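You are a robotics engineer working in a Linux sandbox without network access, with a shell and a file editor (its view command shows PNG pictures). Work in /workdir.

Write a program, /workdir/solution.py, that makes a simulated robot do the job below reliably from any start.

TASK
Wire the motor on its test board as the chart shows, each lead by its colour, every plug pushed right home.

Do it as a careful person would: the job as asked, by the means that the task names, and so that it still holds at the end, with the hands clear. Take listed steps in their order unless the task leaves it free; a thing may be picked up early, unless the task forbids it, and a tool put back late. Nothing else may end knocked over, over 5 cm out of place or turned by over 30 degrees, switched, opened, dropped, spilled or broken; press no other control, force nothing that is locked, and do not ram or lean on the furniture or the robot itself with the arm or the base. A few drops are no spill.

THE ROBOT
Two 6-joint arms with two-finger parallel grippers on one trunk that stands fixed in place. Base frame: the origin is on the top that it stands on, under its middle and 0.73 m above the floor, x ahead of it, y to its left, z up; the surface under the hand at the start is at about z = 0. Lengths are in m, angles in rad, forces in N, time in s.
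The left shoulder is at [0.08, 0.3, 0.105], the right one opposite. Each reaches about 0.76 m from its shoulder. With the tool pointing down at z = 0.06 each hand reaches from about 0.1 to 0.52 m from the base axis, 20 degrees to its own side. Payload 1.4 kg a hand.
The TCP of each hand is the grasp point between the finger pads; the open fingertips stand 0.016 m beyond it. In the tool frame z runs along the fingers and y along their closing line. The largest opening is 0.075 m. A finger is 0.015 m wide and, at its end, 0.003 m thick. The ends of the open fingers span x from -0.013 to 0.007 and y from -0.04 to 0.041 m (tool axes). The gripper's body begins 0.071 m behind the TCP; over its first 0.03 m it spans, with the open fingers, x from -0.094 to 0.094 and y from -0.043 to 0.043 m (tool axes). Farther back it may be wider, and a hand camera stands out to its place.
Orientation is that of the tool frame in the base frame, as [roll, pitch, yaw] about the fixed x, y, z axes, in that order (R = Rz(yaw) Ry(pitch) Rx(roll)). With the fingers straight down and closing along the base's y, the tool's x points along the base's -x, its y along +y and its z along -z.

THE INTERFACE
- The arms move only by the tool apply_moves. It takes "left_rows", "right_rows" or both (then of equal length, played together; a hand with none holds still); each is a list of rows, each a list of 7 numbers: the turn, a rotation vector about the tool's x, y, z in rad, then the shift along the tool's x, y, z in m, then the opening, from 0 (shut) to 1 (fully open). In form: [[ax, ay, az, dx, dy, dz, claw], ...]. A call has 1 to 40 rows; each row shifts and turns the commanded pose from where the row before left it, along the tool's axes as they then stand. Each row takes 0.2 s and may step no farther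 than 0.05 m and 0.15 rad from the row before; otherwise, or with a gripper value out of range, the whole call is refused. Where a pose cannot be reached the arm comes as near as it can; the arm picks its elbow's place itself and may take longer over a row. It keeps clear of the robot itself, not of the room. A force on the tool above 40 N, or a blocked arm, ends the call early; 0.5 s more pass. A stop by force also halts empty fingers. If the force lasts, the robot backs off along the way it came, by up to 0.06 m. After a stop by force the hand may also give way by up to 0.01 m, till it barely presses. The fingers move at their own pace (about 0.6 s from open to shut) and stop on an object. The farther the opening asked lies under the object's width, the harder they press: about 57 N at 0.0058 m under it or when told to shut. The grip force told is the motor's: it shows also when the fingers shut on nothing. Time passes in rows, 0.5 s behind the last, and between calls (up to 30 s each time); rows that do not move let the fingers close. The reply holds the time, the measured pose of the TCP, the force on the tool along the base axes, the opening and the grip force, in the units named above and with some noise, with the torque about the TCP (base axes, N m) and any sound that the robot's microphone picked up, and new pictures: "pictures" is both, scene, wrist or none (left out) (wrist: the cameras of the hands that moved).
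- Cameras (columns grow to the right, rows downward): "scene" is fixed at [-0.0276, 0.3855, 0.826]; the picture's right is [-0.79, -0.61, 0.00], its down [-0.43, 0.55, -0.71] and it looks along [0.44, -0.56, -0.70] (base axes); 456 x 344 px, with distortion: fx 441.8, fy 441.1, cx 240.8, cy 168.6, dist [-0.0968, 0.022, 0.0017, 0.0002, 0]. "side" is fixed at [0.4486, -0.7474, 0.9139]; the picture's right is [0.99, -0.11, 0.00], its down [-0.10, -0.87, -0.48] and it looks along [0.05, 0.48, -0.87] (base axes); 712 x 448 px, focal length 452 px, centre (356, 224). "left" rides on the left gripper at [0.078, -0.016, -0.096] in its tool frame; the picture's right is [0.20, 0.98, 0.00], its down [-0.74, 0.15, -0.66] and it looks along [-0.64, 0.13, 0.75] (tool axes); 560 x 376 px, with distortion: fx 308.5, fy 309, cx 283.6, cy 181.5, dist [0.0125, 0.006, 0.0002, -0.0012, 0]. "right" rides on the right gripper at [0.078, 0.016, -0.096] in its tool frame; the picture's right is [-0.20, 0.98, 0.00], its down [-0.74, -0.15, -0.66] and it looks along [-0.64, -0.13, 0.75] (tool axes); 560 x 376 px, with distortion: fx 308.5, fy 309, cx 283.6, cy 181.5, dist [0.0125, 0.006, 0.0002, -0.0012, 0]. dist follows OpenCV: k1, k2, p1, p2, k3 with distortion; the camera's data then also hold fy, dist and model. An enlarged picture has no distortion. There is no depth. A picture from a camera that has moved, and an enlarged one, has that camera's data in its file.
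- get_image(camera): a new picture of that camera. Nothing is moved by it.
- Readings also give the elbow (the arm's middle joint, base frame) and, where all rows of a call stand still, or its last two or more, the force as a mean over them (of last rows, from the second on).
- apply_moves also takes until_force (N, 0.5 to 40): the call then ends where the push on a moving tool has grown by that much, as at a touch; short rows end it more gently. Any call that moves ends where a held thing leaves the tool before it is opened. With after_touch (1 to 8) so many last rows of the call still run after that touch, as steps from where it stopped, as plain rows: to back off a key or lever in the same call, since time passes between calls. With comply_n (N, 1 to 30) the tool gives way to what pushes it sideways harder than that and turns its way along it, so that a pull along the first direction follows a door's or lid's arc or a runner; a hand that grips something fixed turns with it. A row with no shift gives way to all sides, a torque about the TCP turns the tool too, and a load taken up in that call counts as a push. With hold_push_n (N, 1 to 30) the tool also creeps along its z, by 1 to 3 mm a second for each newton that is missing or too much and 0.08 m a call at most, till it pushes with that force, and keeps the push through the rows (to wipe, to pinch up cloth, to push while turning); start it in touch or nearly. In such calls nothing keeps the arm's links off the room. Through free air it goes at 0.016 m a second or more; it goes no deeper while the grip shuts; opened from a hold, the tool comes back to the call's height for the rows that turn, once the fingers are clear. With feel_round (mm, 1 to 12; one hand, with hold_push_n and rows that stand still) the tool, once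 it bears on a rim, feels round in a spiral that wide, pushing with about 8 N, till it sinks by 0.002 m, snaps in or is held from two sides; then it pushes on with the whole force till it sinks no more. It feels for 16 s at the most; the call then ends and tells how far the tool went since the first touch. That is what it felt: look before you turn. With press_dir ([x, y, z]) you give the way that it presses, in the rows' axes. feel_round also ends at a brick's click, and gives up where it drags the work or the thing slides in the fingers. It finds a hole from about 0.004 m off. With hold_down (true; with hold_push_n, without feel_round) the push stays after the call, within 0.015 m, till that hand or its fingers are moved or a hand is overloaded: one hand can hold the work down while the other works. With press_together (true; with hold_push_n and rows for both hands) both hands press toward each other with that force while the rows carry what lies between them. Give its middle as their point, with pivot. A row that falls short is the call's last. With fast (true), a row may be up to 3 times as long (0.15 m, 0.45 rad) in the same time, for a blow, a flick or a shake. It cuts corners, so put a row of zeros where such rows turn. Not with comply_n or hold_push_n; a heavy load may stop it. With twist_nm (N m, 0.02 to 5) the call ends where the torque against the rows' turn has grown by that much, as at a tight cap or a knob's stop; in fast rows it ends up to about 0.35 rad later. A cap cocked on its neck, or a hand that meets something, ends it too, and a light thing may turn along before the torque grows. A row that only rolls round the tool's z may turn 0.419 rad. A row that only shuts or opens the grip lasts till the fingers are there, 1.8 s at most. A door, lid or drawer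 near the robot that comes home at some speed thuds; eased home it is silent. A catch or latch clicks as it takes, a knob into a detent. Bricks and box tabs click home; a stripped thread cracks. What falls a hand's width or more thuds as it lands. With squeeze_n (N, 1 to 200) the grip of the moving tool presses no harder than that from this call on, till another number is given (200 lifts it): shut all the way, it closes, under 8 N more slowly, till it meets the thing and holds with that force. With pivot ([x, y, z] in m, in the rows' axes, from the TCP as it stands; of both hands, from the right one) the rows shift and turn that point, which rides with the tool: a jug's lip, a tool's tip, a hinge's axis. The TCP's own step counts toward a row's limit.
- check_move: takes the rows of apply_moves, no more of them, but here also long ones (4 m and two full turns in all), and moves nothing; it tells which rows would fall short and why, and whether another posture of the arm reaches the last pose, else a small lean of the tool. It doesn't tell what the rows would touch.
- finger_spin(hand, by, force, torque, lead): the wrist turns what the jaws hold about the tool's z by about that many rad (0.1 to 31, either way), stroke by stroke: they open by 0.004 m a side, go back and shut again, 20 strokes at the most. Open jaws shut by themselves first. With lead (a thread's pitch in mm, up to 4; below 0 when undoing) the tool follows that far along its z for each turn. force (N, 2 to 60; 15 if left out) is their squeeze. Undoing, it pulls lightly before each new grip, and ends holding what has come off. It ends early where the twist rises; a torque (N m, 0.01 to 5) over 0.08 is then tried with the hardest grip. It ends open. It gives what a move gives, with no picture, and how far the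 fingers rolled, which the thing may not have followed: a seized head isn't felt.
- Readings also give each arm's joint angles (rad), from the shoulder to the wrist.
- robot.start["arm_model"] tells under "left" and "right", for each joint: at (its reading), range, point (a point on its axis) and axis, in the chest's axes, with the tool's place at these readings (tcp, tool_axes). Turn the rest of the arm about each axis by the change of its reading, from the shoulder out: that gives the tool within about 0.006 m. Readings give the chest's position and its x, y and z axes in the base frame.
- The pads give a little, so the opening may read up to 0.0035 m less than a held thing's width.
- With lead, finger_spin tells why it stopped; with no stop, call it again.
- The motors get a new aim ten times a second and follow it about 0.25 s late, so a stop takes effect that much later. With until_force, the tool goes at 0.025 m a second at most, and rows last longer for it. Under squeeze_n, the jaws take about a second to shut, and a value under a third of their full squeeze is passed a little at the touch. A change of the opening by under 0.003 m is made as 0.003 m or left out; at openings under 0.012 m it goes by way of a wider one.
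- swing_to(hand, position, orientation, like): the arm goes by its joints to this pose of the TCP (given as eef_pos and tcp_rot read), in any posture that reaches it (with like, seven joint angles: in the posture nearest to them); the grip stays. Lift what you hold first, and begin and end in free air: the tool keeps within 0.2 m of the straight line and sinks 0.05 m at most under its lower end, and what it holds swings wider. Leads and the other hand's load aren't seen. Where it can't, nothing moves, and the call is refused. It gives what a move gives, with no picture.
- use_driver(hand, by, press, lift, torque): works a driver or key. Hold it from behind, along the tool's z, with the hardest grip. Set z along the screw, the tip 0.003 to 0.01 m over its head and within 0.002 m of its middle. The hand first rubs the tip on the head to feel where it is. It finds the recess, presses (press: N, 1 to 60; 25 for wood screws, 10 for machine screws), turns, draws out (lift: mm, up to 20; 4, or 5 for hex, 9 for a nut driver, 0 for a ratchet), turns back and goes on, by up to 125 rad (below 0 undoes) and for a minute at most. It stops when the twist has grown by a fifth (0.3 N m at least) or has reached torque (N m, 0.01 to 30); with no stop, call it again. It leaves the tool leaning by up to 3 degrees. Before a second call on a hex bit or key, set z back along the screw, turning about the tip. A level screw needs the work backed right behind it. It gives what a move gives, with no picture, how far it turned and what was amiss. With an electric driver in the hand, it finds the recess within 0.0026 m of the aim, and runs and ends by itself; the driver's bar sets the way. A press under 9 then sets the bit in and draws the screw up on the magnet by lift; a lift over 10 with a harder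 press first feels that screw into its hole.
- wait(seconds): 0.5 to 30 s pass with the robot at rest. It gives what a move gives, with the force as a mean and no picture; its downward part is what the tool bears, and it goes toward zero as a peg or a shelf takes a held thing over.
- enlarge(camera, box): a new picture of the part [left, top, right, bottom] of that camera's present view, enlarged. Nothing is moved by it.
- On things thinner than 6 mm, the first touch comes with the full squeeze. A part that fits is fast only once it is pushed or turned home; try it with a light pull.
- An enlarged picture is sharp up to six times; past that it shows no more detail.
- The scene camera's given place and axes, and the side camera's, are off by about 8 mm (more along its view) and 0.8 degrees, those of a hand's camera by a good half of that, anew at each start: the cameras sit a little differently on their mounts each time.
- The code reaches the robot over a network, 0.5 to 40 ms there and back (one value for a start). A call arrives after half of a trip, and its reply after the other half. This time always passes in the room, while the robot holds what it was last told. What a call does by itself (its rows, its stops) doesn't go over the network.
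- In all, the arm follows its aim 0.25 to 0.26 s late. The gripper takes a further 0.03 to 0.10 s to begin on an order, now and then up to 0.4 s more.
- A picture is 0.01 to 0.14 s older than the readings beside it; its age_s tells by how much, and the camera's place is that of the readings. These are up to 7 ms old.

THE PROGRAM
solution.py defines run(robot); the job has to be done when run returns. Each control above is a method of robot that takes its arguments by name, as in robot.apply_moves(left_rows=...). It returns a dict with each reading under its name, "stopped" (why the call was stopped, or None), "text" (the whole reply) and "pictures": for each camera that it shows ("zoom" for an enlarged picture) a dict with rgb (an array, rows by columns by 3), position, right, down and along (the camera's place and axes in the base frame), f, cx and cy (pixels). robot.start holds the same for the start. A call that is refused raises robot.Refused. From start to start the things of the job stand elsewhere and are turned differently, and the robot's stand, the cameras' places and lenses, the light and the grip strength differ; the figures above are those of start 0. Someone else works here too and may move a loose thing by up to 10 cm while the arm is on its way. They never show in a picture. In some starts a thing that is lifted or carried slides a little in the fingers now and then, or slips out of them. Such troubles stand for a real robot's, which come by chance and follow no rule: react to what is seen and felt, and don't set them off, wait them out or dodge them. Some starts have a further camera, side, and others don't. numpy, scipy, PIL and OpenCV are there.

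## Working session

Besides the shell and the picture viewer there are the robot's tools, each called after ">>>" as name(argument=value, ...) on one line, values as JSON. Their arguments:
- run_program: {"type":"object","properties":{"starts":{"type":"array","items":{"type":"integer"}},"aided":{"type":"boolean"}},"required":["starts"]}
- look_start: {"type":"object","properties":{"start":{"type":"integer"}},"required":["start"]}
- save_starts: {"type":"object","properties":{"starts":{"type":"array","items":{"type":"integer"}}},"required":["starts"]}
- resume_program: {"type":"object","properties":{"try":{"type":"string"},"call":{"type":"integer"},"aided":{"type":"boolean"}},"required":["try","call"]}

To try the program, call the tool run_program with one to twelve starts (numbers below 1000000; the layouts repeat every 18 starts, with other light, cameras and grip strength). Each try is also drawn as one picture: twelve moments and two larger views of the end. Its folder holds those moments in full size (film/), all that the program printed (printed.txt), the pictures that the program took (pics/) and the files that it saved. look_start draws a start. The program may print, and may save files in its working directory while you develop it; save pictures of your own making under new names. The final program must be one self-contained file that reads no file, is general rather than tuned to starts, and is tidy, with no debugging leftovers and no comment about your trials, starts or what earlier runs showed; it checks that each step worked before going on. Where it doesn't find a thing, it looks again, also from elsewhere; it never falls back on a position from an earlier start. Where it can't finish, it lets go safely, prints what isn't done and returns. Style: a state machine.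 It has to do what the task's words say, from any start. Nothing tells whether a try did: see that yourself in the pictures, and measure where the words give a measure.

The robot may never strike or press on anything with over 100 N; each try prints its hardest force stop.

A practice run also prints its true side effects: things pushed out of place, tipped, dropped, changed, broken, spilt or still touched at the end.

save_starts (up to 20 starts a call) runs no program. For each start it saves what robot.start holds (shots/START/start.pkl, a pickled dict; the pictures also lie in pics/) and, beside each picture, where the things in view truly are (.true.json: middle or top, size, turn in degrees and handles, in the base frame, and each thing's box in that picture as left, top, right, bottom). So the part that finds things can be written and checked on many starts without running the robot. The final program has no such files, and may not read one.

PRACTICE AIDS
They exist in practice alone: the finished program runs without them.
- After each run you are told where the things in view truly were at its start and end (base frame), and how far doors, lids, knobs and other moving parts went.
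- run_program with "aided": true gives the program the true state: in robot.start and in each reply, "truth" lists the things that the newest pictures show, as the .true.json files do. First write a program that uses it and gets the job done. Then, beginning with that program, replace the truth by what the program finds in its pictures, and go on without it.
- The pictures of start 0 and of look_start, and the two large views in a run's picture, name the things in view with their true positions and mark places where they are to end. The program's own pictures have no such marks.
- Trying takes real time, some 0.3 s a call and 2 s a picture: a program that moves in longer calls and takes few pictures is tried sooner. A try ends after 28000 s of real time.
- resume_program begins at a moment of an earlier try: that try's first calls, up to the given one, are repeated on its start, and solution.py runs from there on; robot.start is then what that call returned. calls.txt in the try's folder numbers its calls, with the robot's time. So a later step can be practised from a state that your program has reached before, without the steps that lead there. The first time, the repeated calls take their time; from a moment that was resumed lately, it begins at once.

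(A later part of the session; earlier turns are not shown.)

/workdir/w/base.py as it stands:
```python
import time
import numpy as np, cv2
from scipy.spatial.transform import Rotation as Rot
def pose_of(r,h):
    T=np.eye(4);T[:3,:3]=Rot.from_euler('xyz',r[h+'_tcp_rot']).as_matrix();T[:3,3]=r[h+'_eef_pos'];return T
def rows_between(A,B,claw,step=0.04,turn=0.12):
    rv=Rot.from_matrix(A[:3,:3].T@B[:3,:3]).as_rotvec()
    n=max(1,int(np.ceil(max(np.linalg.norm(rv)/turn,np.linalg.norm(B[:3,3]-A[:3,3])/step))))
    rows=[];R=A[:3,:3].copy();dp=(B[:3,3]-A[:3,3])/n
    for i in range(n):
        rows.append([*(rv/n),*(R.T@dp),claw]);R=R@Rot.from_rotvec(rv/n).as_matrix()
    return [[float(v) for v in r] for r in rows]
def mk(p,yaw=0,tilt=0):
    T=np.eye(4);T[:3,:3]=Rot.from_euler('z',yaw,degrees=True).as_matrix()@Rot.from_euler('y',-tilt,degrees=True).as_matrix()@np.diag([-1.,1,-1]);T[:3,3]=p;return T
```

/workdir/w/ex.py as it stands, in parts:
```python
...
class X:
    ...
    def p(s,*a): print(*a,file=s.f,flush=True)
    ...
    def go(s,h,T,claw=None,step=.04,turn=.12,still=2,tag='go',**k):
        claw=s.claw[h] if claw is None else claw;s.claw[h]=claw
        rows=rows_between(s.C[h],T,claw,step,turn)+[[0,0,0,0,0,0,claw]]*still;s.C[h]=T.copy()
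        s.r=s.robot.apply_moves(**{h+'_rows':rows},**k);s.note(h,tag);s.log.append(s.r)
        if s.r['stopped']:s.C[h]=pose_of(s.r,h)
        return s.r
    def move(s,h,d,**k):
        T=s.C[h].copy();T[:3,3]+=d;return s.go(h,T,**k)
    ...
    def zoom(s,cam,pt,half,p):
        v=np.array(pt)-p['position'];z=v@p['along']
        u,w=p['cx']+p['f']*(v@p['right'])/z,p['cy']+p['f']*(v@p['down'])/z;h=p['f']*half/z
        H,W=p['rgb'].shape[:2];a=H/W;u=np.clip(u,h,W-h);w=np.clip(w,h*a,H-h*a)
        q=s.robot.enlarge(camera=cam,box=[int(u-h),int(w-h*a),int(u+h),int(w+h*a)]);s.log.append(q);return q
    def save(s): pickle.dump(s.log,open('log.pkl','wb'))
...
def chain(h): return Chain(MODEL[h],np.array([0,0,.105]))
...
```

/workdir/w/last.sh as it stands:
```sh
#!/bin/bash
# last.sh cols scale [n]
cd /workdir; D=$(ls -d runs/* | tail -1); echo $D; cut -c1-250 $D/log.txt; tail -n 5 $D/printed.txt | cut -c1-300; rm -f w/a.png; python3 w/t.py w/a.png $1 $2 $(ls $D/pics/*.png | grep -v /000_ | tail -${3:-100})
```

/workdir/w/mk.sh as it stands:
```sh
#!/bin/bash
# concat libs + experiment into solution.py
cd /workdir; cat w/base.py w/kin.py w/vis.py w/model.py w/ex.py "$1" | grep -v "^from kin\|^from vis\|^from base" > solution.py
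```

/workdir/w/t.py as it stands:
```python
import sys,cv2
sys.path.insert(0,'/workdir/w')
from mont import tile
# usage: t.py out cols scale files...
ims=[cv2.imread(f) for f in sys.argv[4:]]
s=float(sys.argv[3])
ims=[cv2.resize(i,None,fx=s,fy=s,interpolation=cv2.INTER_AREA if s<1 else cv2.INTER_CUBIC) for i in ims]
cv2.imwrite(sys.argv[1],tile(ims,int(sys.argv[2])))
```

View /workdir/runs/008_start13/film.png

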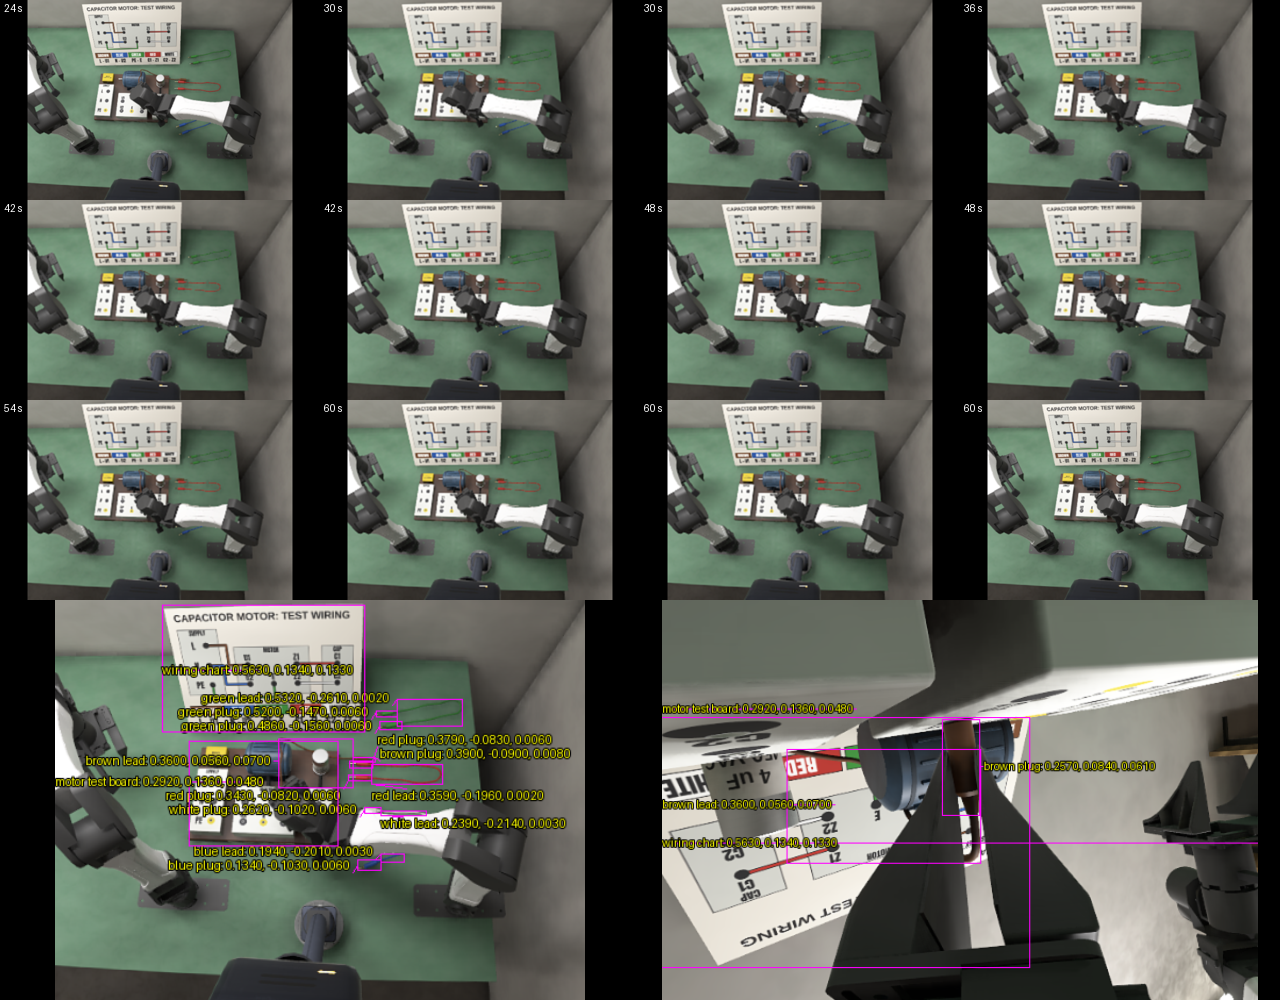

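```bash
cd /workdir; cut -c1-200 runs/009_start13/log.txt; sed -n '/^def run/,$p' runs/009_start13/solution.py; cat runs/009_start13/calls.txt | head -20; cut -c1-200 runs/010_start13/log.txt | head; python3 - <<E
import json
for t in json.load(open('shots/13/pics/000_scene.true.json'))['things']: print({k:v for k,v in t.items() if k!='box'})
E
```

```text
go 2.0 [0.2986 0.4518 0.1401] err [-1.4  1.8  0.1] [-0.   1.   0.6] F [1.4, 0.7, 1.7] gap 0.075 0.1 None []
go 5.7 [ 0.4306 -0.1579  0.0975] err [ 0.6 -0.9 -2.5] [0.4 0.8 0.6] F [1.5, -0.6, 0.6] gap 0.075 0.1 None []
go 6.8 [ 0.432  -0.1575  0.0797] err [ 0.  -0.5  3.7] [0.5 0.3 0.4] F [0.7, 0.3, 0.7] gap 0.0336 0.0 None []
[(array([ 0.4361, -0.1575,  0.006 ]), array([0.1736, 0.9848, 0.    ]), 1.8984613418579102), (array([ 0.4001, -0.1515,  0.006 ]), array([0.1736, 0.9848, 0.    ]), 1.896875023841858)]
go 8.4 [ 0.4348 -0.1588  0.0439] err [-0.3  4.1  7.9] [ 0.7 -0.5  0.1] F [0.0, -0.7, 0.8] gap 0.0336 0.1 None []
[(array([ 0.4361, -0.1591,  0.006 ]), array([0.1736, 0.9848, 0.    ]), 1.8752564191818237), (array([ 0.4001, -0.1521,  0.006 ]), array([0.1736, 0.9848, 0.    ]), 1.8220906257629395)]
go 9.8 [ 0.4366 -0.1637  0.0369] err [1.3 5.4 8.9] [ 0.7 -0.8 -0.4] F [0.0, -0.6, 0.7] gap 0.0336 0.0 None []
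touch 12.9 [ 0.4372 -0.1646  0.0178] err [ 1.9  4.5 14.8] [ 0.7 -0.7 -0.2] F [-0.9, 0.1, 4.5] gap 0.0336 0.1 None []
go 16.5 [ 0.4375 -0.1647  0.0177] err [ 2.2  4.4 14.7] [ 0.9 -0.8  0. ] F [-0.6, 0.9, 6.3] gap 0.0108 23.1 None []
go 18.0 [ 0.4339 -0.1647  0.1155] err [-1.4  4.4 -7.5] [0.3 1.1 0.2] F [-0.4, -0.5, -1.4] gap 0.0108 22.8 None []
go 22.9 [ 0.4455 -0.0564  0.152 ] err [ -2.9  -4.8 -10.2] [-1.3  1.7 -1.3] F [-0.6, 1.0, -0.2] gap 0.0108 23.4 None []
go 24.9 [ 0.444  -0.0545  0.0564] err [-1.4  0.1 -1.4] [-1.   0.   0.1] F [0.4, 0.3, 0.8] gap 0.0108 22.3 None []
   plug [0.451, -0.053, 0.039] 36 -148.0
62 -28 2 0.000 [ 0.4454 -0.0546  0.0378] 26.9 [ 0.442  -0.0564  0.0401] err [ 2.9  2.1 14.6] [ 0.  -1.5  0.1] F [-1.7, 0.2, 6.1] gap 0.0108 22.7 None []
   plug [0.449, -0.055, 0.023] 37 -148.0
62 -28 6 0.000 [ 0.4454 -0.0546  0.0378] 28.6 [ 0.4414 -0.0565  0.0383] err [15.9 10.5 36.4] [ 2.5 -5.7  0.4] F [0.1, -0.1, 11.2] gap 0.0108 22.7 None []
   plug [0.449, -0.055, 0.023] 37 -148.0
62 -14 6 0.000 [ 0.4395 -0.0605  0.0411] 29.8 [ 0.4409 -0.0579  0.0409] err [21.9 15.3 36.3] [ 3.  -6.7  0.5] F [0.6, 1.6, 9.9] gap 0.0108 22.5 None []
   plug [0.449, -0.056, 0.025] 36 -149.0
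62 0 6 0.000 [ 0.4331 -0.0669  0.0422] 31.0 [ 0.4375 -0.061   0.0441] err [25.5 18.9 38.8] [ 3.9 -8.   0.5] F [2.8, 3.1, 7.2] gap 0.0108 22.9 None []
   plug [0.446, -0.059, 0.028] 34 -148.0
46 0 6 0.000 [ 0.4344 -0.0656  0.0446] 33.1 [ 0.4274 -0.0688  0.0336] err [12.6  9.8 19.2] [ 3.5 -4.1  0.1] F [-0.1, 0.3, 1.6] gap 0.0108 23.2 None []
   plug [0.433, -0.072, 0.018] 52 -151.0
30 0 6 0.000 [ 0.4361 -0.0639  0.0465] 35.3 [ 0.4195 -0.0738  0.0265] err [-1.8  0.1  3.3] [ 1.2 -0.6 -0.4] F [-1.3, -0.7, 0.1] gap 0.0108 22.7 None []
   plug [0.422, -0.08, 0.012] 71 -163.0
15 0 6 0.000 [ 0.438  -0.062   0.0476] 37.3 [ 0.4294 -0.0682  0.0333] err [-0.2 -0.8  4.7] [ 1.1 -0.4 -0.4] F [-2.6, -1.1, 0.1] gap 0.0108 22.7 None []
   plug [0.43, -0.076, 0.021] 84 168.0
15 0 0 0.000 [ 0.438  -0.062   0.0476] 38.8 [ 0.4333 -0.0655  0.039 ] err [-4.7 -3.5 -8.6] [-0.3  1.7 -0.4] F [-0.6, -0.5, 0.0] gap 0.0108 22.3 None []
   plug [0.434, -0.073, 0.025] 83 170.0
go 40.6 [ 0.4407 -0.0612  0.0702] err [ 2.7  0.8 -7.4] [ 0.6  0.4 -0.3] F [1.2, 1.1, 0.4] gap 0.0105 52.3 None []
   plug [0.442, -0.068, 0.056] 82 175.0
def run(robot):
    x=X(robot);P=robot.start['pictures'];c=chain('right');h='right'
    def plug(at,half=.09):
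        q=x.zoom('side',at,half,P['side'])
        t=[t for t in q['truth'] if t['name']=='brown plug']
        if t:t=max(t,key=lambda t:t['centre'][2]);x.p('   plug',t['centre'],t['tilt'],t['yaw'])
    x.go('left',mk([0.3,0.45,0.14],30,10))
    x.go('right',mk([0.43,-0.157,0.1],-90,0))
    x.pick('brown',[.432,-.157],-90,0,along=-.006,squeeze=15)
    x.move('right',[0,0,.12],pictures='wrist')
    at=np.array([.44,-.06,0]);yaw=45;L=.037;e=np.array([np.cos(np.radians(yaw)),np.sin(np.radians(yaw)),0])
    def pose(beta,phi,dz=0):
        T=mk([0,0,0],yaw,beta);f=np.radians(phi);d=np.sin(f)*e-[0,0,np.cos(f)]
        T[:3,3]=at-L*d-.011*T[:3,2]+[0,0,dz];return T
    x.go(h,pose(30,-28,.12))
    x.go(h,pose(62,-28,.02),pictures='wrist');plug(at+[0,0,.04])
    q=qof(x.r,h);off=inv(c.fk(q))@pose_of(x.r,h)
    def press(beta,phi,F):
        nonlocal q
        T=pose(beta,phi);q,err=c.ik(T,q);x.go(h,c.fk(pushed(c,q,np.array([0,0,-F]),at)),step=.006,turn=.04,still=1,tag=f'{beta} {phi} {F} {err:.3f} '+str(T[:3,3]));plug(at+[0,0,.04])
    for a in((62,-28,2),(62,-28,6),(62,-14,6),(62,0,6),(46,0,6),(30,0,6),(15,0,6),(15,0,0)):press(*a)
    x.move(h,[0,0,.03],squeeze_n=200,still=5,pictures='wrist');plug(at+[0,0,.07])
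    x.log.append(robot.enlarge(camera='right',box=[190,60,400,200]))
    x.save()
1 2.0 s apply_moves
2 5.7 s apply_moves
3 6.8 s apply_moves
4 8.4 s apply_moves
5 9.8 s apply_moves
6 12.9 s apply_moves
7 16.5 s apply_moves
8 18.0 s apply_moves
9 22.9 s apply_moves
10 24.9 s apply_moves
11 24.9 s enlarge
12 26.9 s apply_moves
13 26.9 s enlarge
14 28.6 s apply_moves
15 28.6 s enlarge
16 29.8 s apply_moves
17 29.8 s enlarge
18 31.0 s apply_moves
19 31.0 s enlarge
20 33.1 s apply_moves
go 21.8 [ 0.3797 -0.1027  0.1785] err [-0.3 -2.7 -1.5] [-0.6  0.8 -0.6] F [2.0, 1.2, 0.6] gap 0.0108 23.2 None []
go 25.1 [ 0.3535 -0.0001  0.1908] err [-0.2 -5.1 -1.7] [-1.3  0.4 -1. ] F [0.8, 1.1, 1.0] gap 0.0108 23.3 None []
go 27.1 [ 0.3562 -0.0006  0.1547] err [ 3.  -4.3  8.1] [-0.5 -1.6 -0.5] F [0.2, 0.4, 1.0] gap 0.0108 22.8 None []
   plug [0.367, 0.012, 0.14] 6 -119.0
92 0 2 0.000 [0.3532 0.0037 0.1266] 29.1 [0.3542 0.0007 0.1298] err [ 3.9 -1.3 16.1] [ 0.6 -3.  -0.3] F [0.6, 0.5, 1.8] gap 0.0108 21.9 None []
   plug [0.366, 0.012, 0.115] 6 -119.0
92 0 6 0.000 [0.3532 0.0037 0.1266] 30.8 [ 0.3542 -0.0003  0.1284] err [10.9  1.8 39.9] [ 3.5 -7.9 -0.2] F [-0.3, 0.0, 4.7] gap 0.0108 23.0 None []
   plug [0.366, 0.012, 0.115] 6 -119.0
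80 0 6 0.000 [0.3533 0.0038 0.1289] 32.8 [0.3539 0.0009 0.1303] err [12.3  6.8 40.9] [ 5.2 -8.1  1.1] F [0.8, 2.1, 4.4] gap 0.0108 22.6 None []
   plug [0.365, 0.01, 0.115] 14 -119.0
{'name': 'brown lead', 'centre': [0.406, -0.268, 0.002], 'corners': [[0.386, -0.341, 0.002], [0.416, -0.345, 0.002], [0.43, -0.182, 0.006], [0.394, -0.179, 0.006]], 'top_z': 0.006}
{'name': 'brown plug', 'centre': [0.396, -0.154, 0.006], 'size': [0.012, 0.012, 0.055], 'yaw': 2.0, 'tilt': 90, 'foot_top_z': [0.0, 0.012]}
{'name': 'brown plug', 'centre': [0.432, -0.157, 0.006], 'size': [0.012, 0.012, 0.055], 'yaw': -2.0, 'tilt': 90, 'foot_top_z': [0.0, 0.012]}
{'name': 'blue lead', 'centre': [0.194, -0.201, 0.003], 'corners': [[0.144, -0.127, 0.006], [0.214, -0.277, 0.006], [0.236, -0.264, 0.004], [0.176, -0.114, 0.006]], 'top_z': 0.007}
{'name': 'blue plug', 'centre': [0.134, -0.103, 0.006], 'size': [0.012, 0.012, 0.055], 'yaw': 23.0, 'tilt': 90, 'foot_top_z': [-0.001, 0.013]}
{'name': 'blue plug', 'centre': [0.167, -0.09, 0.006], 'size': [0.012, 0.012, 0.055], 'yaw': 21.0, 'tilt': 90, 'foot_top_z': [-0.001, 0.013]}
{'name': 'green lead', 'centre': [0.532, -0.261, 0.002], 'corners': [[0.492, -0.18, 0.006], [0.537, -0.336, 0.002], [0.566, -0.33, 0.002], [0.527, -0.171, 0.006]], 'top_z': 0.006}
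{'name': 'green plug', 'centre': [0.486, -0.156, 0.006], 'size': [0.012, 0.012, 0.055], 'yaw': 21.0, 'tilt': 90, 'foot_top_z': [0.0, 0.012]}
{'name': 'green plug', 'centre': [0.52, -0.147, 0.006], 'size': [0.012, 0.012, 0.055], 'yaw': 17.0, 'tilt': 90, 'foot_top_z': [0.0, 0.012]}
{'name': 'red lead', 'centre': [0.359, -0.196, 0.002], 'corners': [[0.345, -0.267, 0.002], [0.371, -0.271, 0.002], [0.379, -0.109, 0.006], [0.343, -0.108, 0.006]], 'top_z': 0.006}
{'name': 'red plug', 'centre': [0.343, -0.082, 0.006], 'size': [0.012, 0.012, 0.055], 'yaw': 62.0, 'tilt': 90, 'foot_top_z': [0.0, 0.012]}
{'name': 'red plug', 'centre': [0.379, -0.083, 0.006], 'size': [0.012, 0.012, 0.055], 'yaw': 173.0, 'tilt': 90, 'foot_top_z': [0.0, 0.012]}
{'name': 'white lead', 'centre': [0.239, -0.214, 0.003], 'corners': [[0.22, -0.287, 0.002], [0.25, -0.29, 0.002], [0.261, -0.127, 0.006], [0.226, -0.126, 0.006]], 'top_z': 0.006}
{'name': 'white plug', 'centre': [0.227, -0.1, 0.006], 'size': [0.012, 0.012, 0.055], 'yaw': 1.0, 'tilt': 90, 'foot_top_z': [0.0, 0.012]}
{'name': 'white plug', 'centre': [0.262, -0.102, 0.006], 'size': [0.012, 0.012, 0.055], 'yaw': -3.0, 'tilt': 90, 'foot_top_z': [0.0, 0.012]}
{'name': 'motor test board', 'centre': [0.292, 0.136, 0.048], 'size': [0.33, 0.23, 0.096], 'yaw': -90.0, 'tilt': 0, 'foot_top_z': [0.0, 0.096]}
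```

```bash
cd /workdir; cat > w/e2.py <<'E'
def run(robot):
    x=X(robot);P=robot.get_image(camera='side')['pictures'];c=chain('right');h='right'
    def plug(at,half=.09):
        q=x.zoom('side',at,half,P['side'])
        t=[t for t in q['truth'] if t['name']=='brown plug']
        if t:t=max(t,key=lambda t:t['centre'][2]);x.p('   plug',t['centre'],t['tilt'],t['yaw'],'tipz',round(t['centre'][2]-.0275*np.cos(np.radians(t['tilt'])),4))
    at=np.array([.44,-.06,0]);yaw=45;L=.037;e=np.array([np.cos(np.radians(yaw)),np.sin(np.radians(yaw)),0])
    def pose(beta,phi,dz=0):
        T=mk([0,0,0],yaw,beta);f=np.radians(phi);d=np.sin(f)*e-[0,0,np.cos(f)]
        T[:3,3]=at-L*d-.011*T[:3,2]+[0,0,dz];return T
    x.go(h,pose(30,-28,.12))
    x.go(h,pose(56,-34,.02));plug(at+[0,0,.04])
    x.move(h,[0,0,0],squeeze_n=5,still=6);plug(at+[0,0,.04])
    x.move(h,[0,0,-.04],until_force=2,step=.002,still=0);plug(at+[0,0,.04])
    for i in range(7):
        x.move(h,-e*.008+[0,0,-.001],step=.004);plug(at+[0,0,.04])
    x.move(h,[0,0,.03],squeeze_n=200,still=5,pictures='wrist');plug(at+[0,0,.07])
    x.save()
E
w/mk.sh w/e2.py
```

```text
(no output)
```

>>> resume_program(try="009_start13", call=8, aided=true)

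```text
start 13: the program ran to its end; ended at 44 s after 24 calls; force stops 0; side effects: tb brown lead b is still touched; picture: runs/011_start13/film.png
truly, at the start (base frame, m): brown lead middle [0.406, -0.268, 0.002]; brown plug middle [0.396, -0.154, 0.006], turned 2.0 degrees; brown plug middle [0.432, -0.157, 0.006], turned -2.0 degrees; blue lead middle [0.194, -0.201, 0.003]; blue plug middle [0.134, -0.103, 0.006], turned 23.0 degrees; blue plug middle [0.167, -0.09, 0.006], turned 21.0 degrees; green lead middle [0.532, -0.261, 0.002]; green plug middle [0.486, -0.156, 0.006], turned 21.0 degrees; green plug middle [0.52, -0.147, 0.006], turned 17.0 degrees; red lead middle [0.359, -0.196, 0.002]; red plug middle [0.343, -0.082, 0.006], turned 62.0 degrees; red plug middle [0.379, -0.083, 0.006], turned 173.0 degrees; white lead middle [0.239, -0.214, 0.003]; white plug middle [0.227, -0.1, 0.006], turned 1.0 degrees; white plug middle [0.262, -0.102, 0.006], turned -3.0 degrees; motor test board middle [0.292, 0.136, 0.048], turned -90.0 degrees
truly, at the end (base frame, m): brown lead middle [0.508, -0.098, 0.036]; brown plug middle [0.399, -0.138, 0.006], turned -82.0 degrees; brown plug middle [0.417, -0.098, 0.037], turned -147.0 degrees; blue lead middle [0.194, -0.201, 0.003]; blue plug middle [0.134, -0.103, 0.006], turned 23.0 degrees; blue plug middle [0.167, -0.09, 0.006], turned 21.0 degrees; green lead middle [0.532, -0.261, 0.002]; green plug middle [0.486, -0.156, 0.006], turned 20.0 degrees; green plug middle [0.52, -0.147, 0.006], turned 17.0 degrees; red lead middle [0.359, -0.196, 0.002]; red plug middle [0.343, -0.082, 0.006], turned 15.0 degrees; red plug middle [0.379, -0.083, 0.006], turned 3.0 degrees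; white lead middle [0.239, -0.214, 0.003]; white plug middle [0.227, -0.1, 0.006], turned 1.0 degrees; white plug middle [0.262, -0.102, 0.006], turned -3.0 degrees; motor test board middle [0.292, 0.136, 0.048], turned -90.0 degrees
```

```bash
cd /workdir; w/last.sh 4 .55 12
```

```text
runs/011_start13
go 23.0 [ 0.4459 -0.0615  0.1545] err [-2.5 -9.9 -7.7] [-2.   1.4 -1.7] F [0.3, 0.1, -0.9] gap 0.0108 23.3 None []
go 24.7 [ 0.4478 -0.0588  0.0554] err [-0.4 -7.  -1.4] [-2.2  0.1 -0.3] F [0.7, 0.9, 0.2] gap 0.0108 23.3 None []
   plug [0.454, -0.058, 0.037] 40 -147.0 tipz 0.0159
go 26.7 [ 0.4486 -0.0579  0.0568] err [ 0.4 -6.1 -0. ] [-1.7 -0.2 -0.3] F [1.2, 0.8, 0.1] gap 0.0108 22.9 None []
   plug [0.455, -0.057, 0.038] 40 -147.0 tipz 0.0169
go 31.1 [ 0.4539 -0.0559  0.0401] err [ 5.7 -4.1 23.3] [-0.6 -2.3 -0.4] F [-0.2, -0.8, -0.2] gap 0.0108 23.1 stopped in row 19 (right hand): the force on the tool changed by as much as was asked; the commanded pose now lies on the row's line, as far 
   plug [0.461, -0.055, 0.022] 37 -147.0 tipz 0.0
go 32.6 [ 0.4516 -0.0589  0.0403] err [3.4 2.7 1.2] [ 0.5 -0.1  0.1] F [1.6, 1.4, 0.8] gap 0.0108 23.0 None []
   plug [0.459, -0.058, 0.022] 37 -147.0 tipz 0.0
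go 34.2 [ 0.4455 -0.0637  0.0403] err [2.9 3.5 2.2] [ 0.7 -0.1  0.1] F [1.2, 1.5, 1.2] gap 0.0108 23.3 None []
   plug [0.453, -0.062, 0.022] 37 -147.0 tipz 0.0
go 35.8 [ 0.4397 -0.0697  0.0402] err [2.8 3.2 3.1] [ 0.7  0.1 -0.1] F [1.5, 0.8, 0.8] gap 0.0108 22.5 None []
   plug [0.447, -0.069, 0.022] 37 -147.0 tipz 0.0
go 37.3 [ 0.4351 -0.0748  0.0402] err [3.8 3.7 4.1] [ 1.  -0.1 -0.2] F [1.4, 1.1, 0.2] gap 0.0108 23.0 None []
   plug [0.442, -0.073, 0.022] 37 -147.0 tipz 0.0
go 38.9 [ 0.4296 -0.0804  0.04  ] err [4.  3.8 4.9] [ 1.2 -0.1 -0.3] F [1.8, 1.7, 1.1] gap 0.0108 23.3 None []
   plug [0.437, -0.079, 0.023] 36 -147.0 tipz 0.0008
go 40.5 [ 0.4249 -0.0852  0.04  ] err [4.9 4.6 5.9] [ 1.4 -0.3 -0.2] F [1.3, 0.5, 1.1] gap 0.0108 23.7 None []
   plug [0.432, -0.084, 0.023] 36 -147.0 tipz 0.0008
go 42.0 [ 0.4198 -0.0907  0.0401] err [5.5 4.8 7. ] [ 1.2 -0.3 -0.2] F [1.8, 1.4, 2.2] gap 0.0108 23.3 None []
   plug [0.427, -0.089, 0.023] 36 -147.0 tipz 0.0008
go 43.8 [ 0.4104 -0.0984  0.0543] err [-3.9 -2.9 -8.8] [ 0.   1.9 -0.4] F [-0.4, 0.2, -0.3] gap 0.0105 51.8 None []
   plug [0.417, -0.098, 0.037] 39 -147.0 tipz 0.0156
```

View /workdir/w/a.png

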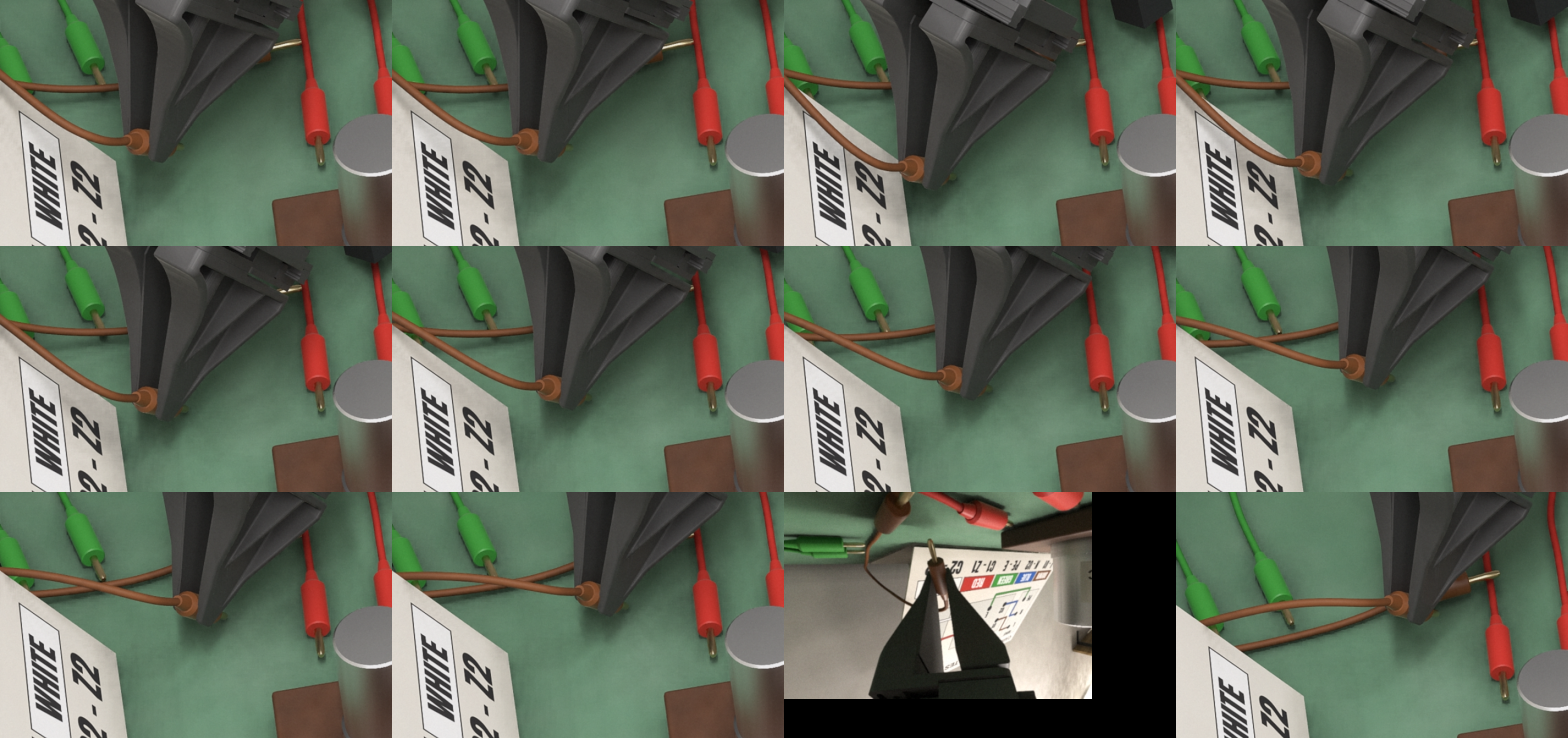

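```bash
cd /workdir; cat > w/e2.py <<'E'
def run(robot):
    x=X(robot);h='right'
    x.move(h,[0,0,.003],claw=.3)
    for s in(1,3,5,7.9,10):
        x.move(h,[0,0,0],claw=0,squeeze_n=s,still=8,tag=f's{s}')
        x.move(h,[0,0,0],claw=0,still=5)
        x.move(h,[0,0,0],claw=.3,still=3)
    for c in(.16,.15,.14,.13):
        x.move(h,[0,0,0],claw=c,squeeze_n=200,still=8,tag=f'c{c}')
        x.move(h,[0,0,0],claw=.3,still=3)
    x.move(h,[0,0,0],claw=0,squeeze_n=200,still=8)
    x.move(h,[0,0,0],claw=0,squeeze_n=3,still=8,tag='down to 3')
    x.move(h,[0,0,0],claw=.155,still=8,tag='c.155')
    x.save()
E
w/mk.sh w/e2.py
```

```text
(no output)
```

>>> resume_program(try="009_start13", call=6)

```text
start 13: the program ran to its end; ended at 73 s after 27 calls; force stops 0; side effects: tb brown lead b is still touched; picture: runs/012_start13/film.png
truly, at the start (base frame, m): brown lead middle [0.406, -0.268, 0.002]; brown plug middle [0.396, -0.154, 0.006], turned 2.0 degrees; brown plug middle [0.432, -0.157, 0.006], turned -2.0 degrees; blue lead middle [0.194, -0.201, 0.003]; blue plug middle [0.134, -0.103, 0.006], turned 23.0 degrees; blue plug middle [0.167, -0.09, 0.006], turned 21.0 degrees; green lead middle [0.532, -0.261, 0.002]; green plug middle [0.486, -0.156, 0.006], turned 21.0 degrees; green plug middle [0.52, -0.147, 0.006], turned 17.0 degrees; red lead middle [0.359, -0.196, 0.002]; red plug middle [0.343, -0.082, 0.006], turned 62.0 degrees; red plug middle [0.379, -0.083, 0.006], turned 173.0 degrees; white lead middle [0.239, -0.214, 0.003]; white plug middle [0.227, -0.1, 0.006], turned 1.0 degrees; white plug middle [0.262, -0.102, 0.006], turned -3.0 degrees; motor test board middle [0.292, 0.136, 0.048], turned -90.0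 degrees
truly, at the end (base frame, m): brown lead middle [0.41, -0.269, 0.002]; brown plug middle [0.396, -0.154, 0.006], turned 172.0 degrees; brown plug middle [0.433, -0.157, 0.006], turned -10.0 degrees; blue lead middle [0.194, -0.201, 0.003]; blue plug middle [0.134, -0.103, 0.006], turned 23.0 degrees; blue plug middle [0.167, -0.09, 0.006], turned 21.0 degrees; green lead middle [0.532, -0.261, 0.002]; green plug middle [0.486, -0.156, 0.006], turned 21.0 degrees; green plug middle [0.52, -0.147, 0.006], turned 17.0 degrees; red lead middle [0.359, -0.196, 0.002]; red plug middle [0.343, -0.082, 0.006], turned 62.0 degrees; red plug middle [0.379, -0.083, 0.006], turned 173.0 degrees; white lead middle [0.239, -0.214, 0.003]; white plug middle [0.227, -0.1, 0.006], turned 1.0 degrees; white plug middle [0.262, -0.102, 0.006], turned -3.0 degrees; wiring chart middle [0.563, 0.134, 0.133], turned -88.0 degrees
```

```bash
cd /workdir; sed 's/\[.*F \[/F [/' runs/012*/log.txt | cut -c1-200
```

```text
go 14.1 F [-0.9, -0.8, 5.0] gap 0.0228 0.5 None []
s1 21.2 F [-0.6, 0.7, 4.9] gap 0.0228 0.9 None []
go 22.9 F [-0.6, -0.6, 4.3] gap 0.0228 0.8 None []
go 24.2 F [-1.6, -0.4, 4.5] gap 0.0228 1.0 None []
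s3 27.4 F [-0.3, 1.3, 4.3] gap 0.0114 6.2 None []
go 29.1 F [-1.0, 0.3, 2.9] gap 0.0114 6.1 None []
go 31.0 F [-0.1, 0.9, 4.7] gap 0.0225 0.0 None []
s5 34.0 F [-0.5, -0.2, 4.5] gap 0.0117 4.9 None []
go 35.7 F [-1.2, -0.2, 3.7] gap 0.0117 4.6 None []
go 37.2 F [-0.8, 0.5, 4.7] gap 0.0228 0.3 None []
s7.9 40.3 F [-0.5, 0.1, 3.8] gap 0.0111 22.0 None []
go 42.1 F [-1.0, -0.2, 5.2] gap 0.0111 21.3 None []
go 43.6 F [-0.3, -0.1, 3.9] gap 0.0222 0.0 None []
s10 46.7 F [-0.1, 0.9, 5.1] gap 0.0117 6.8 None []
go 48.5 F [-0.5, 0.4, 4.9] gap 0.0117 6.7 None []
go 50.0 F [-0.9, -0.2, 4.3] gap 0.0225 0.4 None []
c0.16 52.3 F [0.2, 0.0, 4.2] gap 0.0117 1.7 None []
go 53.8 F [-1.4, 0.1, 5.6] gap 0.0228 0.0 None []
c0.15 56.6 F [0.2, 0.3, 5.0] gap 0.0117 4.0 None []
go 58.1 F [0.8, -0.7, 5.3] gap 0.0228 0.1 None []
c0.14 60.8 F [0.2, 0.7, 5.5] gap 0.0111 22.1 None []
go 62.4 F [-0.2, -0.2, 5.1] gap 0.0222 0.0 None []
c0.13 64.7 F [0.5, -0.2, 4.7] gap 0.0111 21.5 None []
go 66.2 F [0.1, 0.2, 4.6] gap 0.0222 0.2 None []
go 68.7 F [-1.6, -1.1, 3.8] gap 0.0108 58.1 None []
down to 3 71.1 F [-2.0, -0.3, 5.0] gap 0.0114 6.5 None []
c.155 73.4 F [0.2, -0.3, 5.1] gap 0.0111 17.0 None []
```

```bash
cd /workdir; cat > w/e2.py <<'E'
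def run(robot):
    x=X(robot);P=robot.get_image(camera='side')['pictures'];c=chain('right');h='right'
    def plug(at,half=.09):
        q=x.zoom('side',at,half,P['side'])
        t=[t for t in q['truth'] if t['name']=='brown plug']
        if t:t=max(t,key=lambda t:t['centre'][2]);x.p('   plug',t['centre'],t['tilt'],t['yaw'],'tipz',round(t['centre'][2]-.0275*np.cos(np.radians(t['tilt'])),4))
    at=np.array([.44,-.06,0]);yaw=45;L=.037;e=np.array([np.cos(np.radians(yaw)),np.sin(np.radians(yaw)),0])
    def pose(beta,phi,dz=0):
        T=mk([0,0,0],yaw,beta);f=np.radians(phi);d=np.sin(f)*e-[0,0,np.cos(f)]
        T[:3,3]=at-L*d-.011*T[:3,2]+[0,0,dz];return T
    x.go(h,pose(30,-28,.12))
    x.go(h,pose(56,-34,.02));plug(at+[0,0,.04])
    x.move(h,[0,0,0],squeeze_n=200,still=6)
    x.move(h,[0,0,0],squeeze_n=3,still=8);plug(at+[0,0,.04])
    x.move(h,[0,0,-.027],step=.002,still=2);plug(at+[0,0,.04])
    for i in range(7):
        x.move(h,-e*.008+[0,0,-.001],step=.004);plug(at+[0,0,.04])
    x.move(h,[0,0,.03],squeeze_n=200,still=5,pictures='wrist');plug(at+[0,0,.07])
    x.save()
E
w/mk.sh w/e2.py
```

```text
(no output)
```

>>> resume_program(try="009_start13", call=8, aided=true)

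```text
start 13: the program ran to its end; ended at 46 s after 25 calls; force stops 0; side effects: tb brown lead b is still touched; picture: runs/013_start13/film.png
truly, at the start (base frame, m): brown lead middle [0.406, -0.268, 0.002]; brown plug middle [0.396, -0.154, 0.006], turned 2.0 degrees; brown plug middle [0.432, -0.157, 0.006], turned -2.0 degrees; blue lead middle [0.194, -0.201, 0.003]; blue plug middle [0.134, -0.103, 0.006], turned 23.0 degrees; blue plug middle [0.167, -0.09, 0.006], turned 21.0 degrees; green lead middle [0.532, -0.261, 0.002]; green plug middle [0.486, -0.156, 0.006], turned 21.0 degrees; green plug middle [0.52, -0.147, 0.006], turned 17.0 degrees; red lead middle [0.359, -0.196, 0.002]; red plug middle [0.343, -0.082, 0.006], turned 62.0 degrees; red plug middle [0.379, -0.083, 0.006], turned 173.0 degrees; white lead middle [0.239, -0.214, 0.003]; white plug middle [0.227, -0.1, 0.006], turned 1.0 degrees; white plug middle [0.262, -0.102, 0.006], turned -3.0 degrees; motor test board middle [0.292, 0.136, 0.048], turned -90.0 degrees
truly, at the end (base frame, m): brown lead middle [0.506, -0.098, 0.035]; brown plug middle [0.399, -0.137, 0.006], turned -82.0 degrees; brown plug middle [0.414, -0.095, 0.03], turned -147.0 degrees; blue lead middle [0.194, -0.201, 0.003]; blue plug middle [0.134, -0.103, 0.006], turned 23.0 degrees; blue plug middle [0.167, -0.09, 0.006], turned 21.0 degrees; green lead middle [0.532, -0.261, 0.002]; green plug middle [0.486, -0.156, 0.006], turned 16.0 degrees; green plug middle [0.52, -0.147, 0.006], turned 17.0 degrees; red lead middle [0.359, -0.196, 0.002]; red plug middle [0.343, -0.082, 0.006], turned 12.0 degrees; red plug middle [0.379, -0.083, 0.006], turned 2.0 degrees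; white lead middle [0.239, -0.214, 0.003]; white plug middle [0.227, -0.1, 0.006], turned 1.0 degrees; white plug middle [0.262, -0.102, 0.006], turned -3.0 degrees; motor test board middle [0.292, 0.136, 0.048], turned -90.0 degrees
```

```bash
cd /workdir; w/last.sh 4 .55 12
```

```text
runs/013_start13
go 23.0 [ 0.4469 -0.0614  0.1562] err [-1.5 -9.8 -6. ] [-1.9  0.9 -1.6] F [1.2, 0.5, -0.1] gap 0.0108 23.3 None []
go 24.7 [ 0.4467 -0.0586  0.0543] err [-1.5 -6.8 -2.5] [-2.   0.3 -0.2] F [0.5, 0.9, 0.1] gap 0.0108 23.3 None []
   plug [0.453, -0.058, 0.036] 40 -147.0 tipz 0.0149
go 26.7 [ 0.4475 -0.0583  0.0553] err [-0.7 -6.5 -1.5] [-1.8 -0.  -0.1] F [1.0, 0.8, 0.0] gap 0.0105 51.0 None []
go 29.0 [ 0.4473 -0.0582  0.0553] err [-0.9 -6.4 -1.5] [-1.7  0.  -0.1] F [0.7, -0.2, -0.3] gap 0.0114 6.7 None []
   plug [0.454, -0.058, 0.037] 40 -147.0 tipz 0.0159
go 32.8 [ 0.4537 -0.0562  0.0446] err [ 5.5 -4.4 14.8] [-0.7 -1.8 -0.2] F [-0.1, 0.1, 0.9] gap 0.0114 6.6 None []
   plug [0.461, -0.055, 0.027] 38 -147.0 tipz 0.0053
go 34.4 [ 0.45   -0.0582  0.0396] err [ 7.5 -0.7 10.8] [-0.4 -1.9 -0.1] F [0.6, 0.9, 1.7] gap 0.0114 6.9 None []
   plug [0.457, -0.057, 0.022] 39 -148.0 tipz 0.0006
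go 35.9 [ 0.4467 -0.0622  0.0397] err [ 9.8  0.9 11.9] [ 0.1 -2.4 -0.1] F [1.6, 0.9, 1.0] gap 0.0114 6.1 None []
   plug [0.454, -0.061, 0.022] 38 -147.0 tipz 0.0003
go 37.5 [ 0.4428 -0.0672  0.0398] err [11.6  1.6 13. ] [ 0.4 -2.6 -0.2] F [1.5, 1.2, 0.4] gap 0.0114 6.7 None []
   plug [0.45, -0.066, 0.022] 38 -147.0 tipz 0.0003
go 39.1 [ 0.4375 -0.0729  0.0396] err [11.9  1.5 13.8] [ 0.6 -2.7 -0.4] F [1.8, 1.8, 1.3] gap 0.0114 7.0 None []
   plug [0.445, -0.072, 0.022] 37 -147.0 tipz 0.0
go 40.6 [ 0.4328 -0.0775  0.0395] err [12.9  2.6 14.7] [ 1.  -2.9 -0.5] F [2.0, 0.8, 2.0] gap 0.0114 7.4 None []
   plug [0.44, -0.076, 0.022] 37 -147.0 tipz 0.0
go 42.2 [ 0.4279 -0.0825  0.0393] err [13.7  3.3 15.5] [ 1.  -3.1 -0.4] F [1.8, 2.2, 1.7] gap 0.0114 6.6 None []
   plug [0.435, -0.081, 0.022] 37 -147.0 tipz 0.0
go 43.8 [ 0.4226 -0.089   0.0393] err [14.   2.4 16.5] [ 1.2 -3.2 -0.3] F [1.4, 1.1, 0.8] gap 0.0114 6.2 None []
   plug [0.43, -0.087, 0.022] 36 -147.0 tipz -0.0002
go 45.5 [ 0.4084 -0.0962  0.0478] err [-0.2 -4.8 -5. ] [-0.4  0.  -0.3] F [0.5, 0.0, -0.5] gap 0.0105 58.1 None []
   plug [0.414, -0.095, 0.03] 40 -147.0 tipz 0.0089
```

```bash
cd /workdir; cat > w/e2.py <<'E'
def run(robot):
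    x=X(robot);P=robot.get_image(camera='side')['pictures'];c=chain('right');h='right'
    def plug(at,half=.09,cam='side'):
        q=x.zoom(cam,at,half,P[cam])
        t=[t for t in q['truth'] if t['name']=='brown plug']
        if t:t=max(t,key=lambda t:t['centre'][2]);x.p('   plug',t['centre'],t['tilt'],t['yaw'],'tip',np.round(np.array(t['centre'])+.0275*np.array([np.sin(np.radians(t['tilt'])),0,-np.cos(np.radians(t['tilt']))]),4))
    at=np.array([.177,.13,0.003]);yaw=175;L=.037;e=np.array([np.cos(np.radians(yaw)),np.sin(np.radians(yaw)),0])
    def pose(beta,phi,d0=(0,0,0)):
        T=mk([0,0,0],yaw,beta);f=np.radians(phi);d=np.sin(f)*e-[0,0,np.cos(f)]
        T[:3,3]=at-L*d-.011*T[:3,2]+d0;return T
    x.go(h,mk([.3,-.05,.2],-90+0,0)) if 0 else 0
    x.go(h,mk([.4,-.1,.2],0,10));x.go(h,mk([.3,0,.2],90,10))
    x.go(h,pose(20,-70,[-.02,0,.14]))
    x.go(h,pose(20,-70,[-.02,0,.02]),pictures='wrist');plug(at)
    x.move(h,[0,0,0],squeeze_n=200,still=6)
    x.move(h,[0,0,0],squeeze_n=3,still=8)
    x.go(h,pose(20,-70,[-.015,0,.002]),step=.004);plug(at)
    for phi in(-70,-60,-45,-30,-15,0):
        f=np.radians(phi);d=np.sin(f)*e-[0,0,np.cos(f)]
        x.go(h,pose(20,phi,.008*d-.004*e),step=.004,tag=str(phi),pictures='wrist');plug(at)
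    x.move(h,[0,0,0],squeeze_n=200,still=5)
    x.move(h,[-.01,0,.05],pictures='wrist');plug(at+[0,0,.05])
    x.save()
E
w/mk.sh w/e2.py
```

```text
(no output)
```

>>> resume_program(try="009_start13", call=8, aided=true)

```text
start 13: the program ran to its end; ended at 43 s after 25 calls; force stops 0; side effects: tb brown lead b is still touched; picture: runs/014_start13/film.png
truly, at the start (base frame, m): brown lead middle [0.406, -0.268, 0.002]; brown plug middle [0.396, -0.154, 0.006], turned 2.0 degrees; brown plug middle [0.432, -0.157, 0.006], turned -2.0 degrees; blue lead middle [0.194, -0.201, 0.003]; blue plug middle [0.134, -0.103, 0.006], turned 23.0 degrees; blue plug middle [0.167, -0.09, 0.006], turned 21.0 degrees; green lead middle [0.532, -0.261, 0.002]; green plug middle [0.486, -0.156, 0.006], turned 21.0 degrees; green plug middle [0.52, -0.147, 0.006], turned 17.0 degrees; red lead middle [0.359, -0.196, 0.002]; red plug middle [0.343, -0.082, 0.006], turned 62.0 degrees; red plug middle [0.379, -0.083, 0.006], turned 173.0 degrees; white lead middle [0.239, -0.214, 0.003]; white plug middle [0.227, -0.1, 0.006], turned 1.0 degrees; white plug middle [0.262, -0.102, 0.006], turned -3.0 degrees; motor test board middle [0.292, 0.136, 0.048], turned -90.0 degrees
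truly, at the end (base frame, m): brown lead middle [0.472, -0.101, 0.027]; brown plug middle [0.374, -0.132, 0.006], turned -78.0 degrees; brown plug middle [0.356, -0.066, 0.08], turned 145.0 degrees; blue lead middle [0.194, -0.201, 0.003]; blue plug middle [0.134, -0.103, 0.006], turned 23.0 degrees; blue plug middle [0.167, -0.09, 0.006], turned 21.0 degrees; green lead middle [0.532, -0.261, 0.002]; green plug middle [0.486, -0.156, 0.006], turned 21.0 degrees; green plug middle [0.52, -0.147, 0.006], turned 13.0 degrees; red lead middle [0.353, -0.195, 0.002]; red plug middle [0.336, -0.082, 0.006], turned 7.0 degrees; red plug middle [0.352, -0.083, 0.006], turned -176.0 degrees; white lead middle [0.239, -0.214, 0.003]; white plug middle [0.227, -0.1, 0.006], turned 1.0 degrees; white plug middle [0.262, -0.102, 0.006], turned -3.0 degrees; motor test board middle [0.292, 0.136, 0.048], turned -90.0 degrees
```

```bash
cd /workdir; w/last.sh 4 .55 18
```

```text
runs/014_start13
go 20.2 [ 0.4182 -0.1359  0.166 ] err [ 18.2 -35.9 -34. ] [  5.3   2.8 -46.1] F [-1.6, -1.9, -1.4] gap 0.0108 22.8 None ['right hand out of reach, approached as far as the arm can: row 8 (row 8: joint 4 at its end (1 is at the shoulder); short by 0.0
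go 22.1 [ 0.4157 -0.081   0.1687] err [115.7 -81.  -31.3] [  3.7   4.1 -97.3] F [-2.1, -1.7, -1.2] gap 0.0108 22.9 None ['right hand out of reach, approached as far as the arm can: row 7 (row 7: joint 4 at its end (1 is at the shoulder); short by 0.0
go 23.0 [ 0.4256 -0.0726  0.1673] err [ 299.5 -205.3    1.3] [ -13.8    9.6 -177.2] F [-1.9, -2.4, -1.0] gap 0.0108 23.3 None ['right hand out of reach, approached as far as the arm can: row 1 (row 1: joint 4 at its end (1 is at the shoulder); short 
go 24.5 [ 0.3993 -0.063   0.0369] err [ 273.2 -195.7   -9.1] [ -18.     7.2 -175.5] F [0.1, 1.5, -0.2] gap 0.0108 23.5 None []
   plug [0.396, -0.069, 0.022] 84 139.0 tip [ 0.4233 -0.069   0.0191]
go 26.5 [ 0.3995 -0.0627  0.0374] err [ 273.4 -195.4   -8.6] [ -17.7    7.5 -175.6] F [2.1, -0.1, -0.1] gap 0.0105 51.1 None []
go 28.8 [ 0.3997 -0.0624  0.037 ] err [ 273.6 -195.1   -9. ] [ -17.7    7.7 -175.8] F [1.3, 0.8, 0.0] gap 0.0114 6.6 None []
go 30.7 [ 0.3929 -0.06    0.0251] err [ 261.8 -192.7   -2.9] [ -17.     8.1 -175.6] F [1.5, 0.7, 0.7] gap 0.0114 6.3 None []
   plug [0.397, -0.13, 0.01] 96 -37.0 tip [ 0.4243 -0.13    0.0129]
-70 33.1 [ 0.3659 -0.0582  0.0246] err [ 208.3 -189.9    1.3] [ -17.3    8.5 -175.5] F [1.8, 0.3, 0.9] gap 0.0114 6.6 None []
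   plug [0.378, -0.131, 0.011] 97 -5.0 tip [ 0.4053 -0.131   0.0144]
-60 34.5 [ 0.3653 -0.0584  0.0264] err [ 205.6 -189.9   -1.4] [ -17.     8.8 -175.5] F [1.8, 1.1, -0.1] gap 0.0114 7.2 None []
   plug [0.362, -0.064, 0.011] 83 143.0 tip [ 0.3893 -0.064   0.0076]
-45 35.9 [ 0.3635 -0.0578  0.033 ] err [ 199.2 -188.9   -0.8] [ -16.3    9.2 -175.4] F [2.8, 0.6, -1.3] gap 0.0114 7.2 None []
   plug [0.361, -0.064, 0.018] 83 146.0 tip [ 0.3883 -0.064   0.0146]
-30 37.2 [ 0.3603 -0.0571  0.0398] err [ 190.  -187.7    1.3] [ -16.1    9.4 -175.4] F [1.6, 0.1, 0.1] gap 0.0114 7.0 None []
   plug [0.357, -0.063, 0.025] 83 147.0 tip [ 0.3843 -0.063   0.0216]
-15 38.6 [ 0.3543 -0.0571  0.0446] err [ 177.  -187.1    3.3] [ -15.9    9.4 -175.4] F [1.3, 0.6, -0.6] gap 0.0114 6.7 None []
   plug [0.352, -0.063, 0.03] 83 148.0 tip [ 0.3793 -0.063   0.0266]
0 40.0 [ 0.348  -0.0575  0.0474] err [ 163.3 -186.8    5.1] [ -15.8    9.4 -175.5] F [1.9, 0.7, 0.7] gap 0.0114 6.9 None []
   plug [0.346, -0.063, 0.032] 82 148.0 tip [ 0.3732 -0.063   0.0282]
go 41.8 [ 0.3479 -0.0576  0.0473] err [ 163.2 -186.9    5. ] [ -16.     9.7 -175.6] F [2.2, 0.4, -0.2] gap 0.0105 58.1 None []
go 43.1 [ 0.36   -0.0634  0.0947] err [ 185.3 -192.7    2.4] [ -16.2    9.4 -176.6] F [-0.3, -1.2, -0.8] gap 0.0105 57.5 None []
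   plug [0.356, -0.066, 0.08] 83 145.0 tip [ 0.3833 -0.066   0.0766]
```

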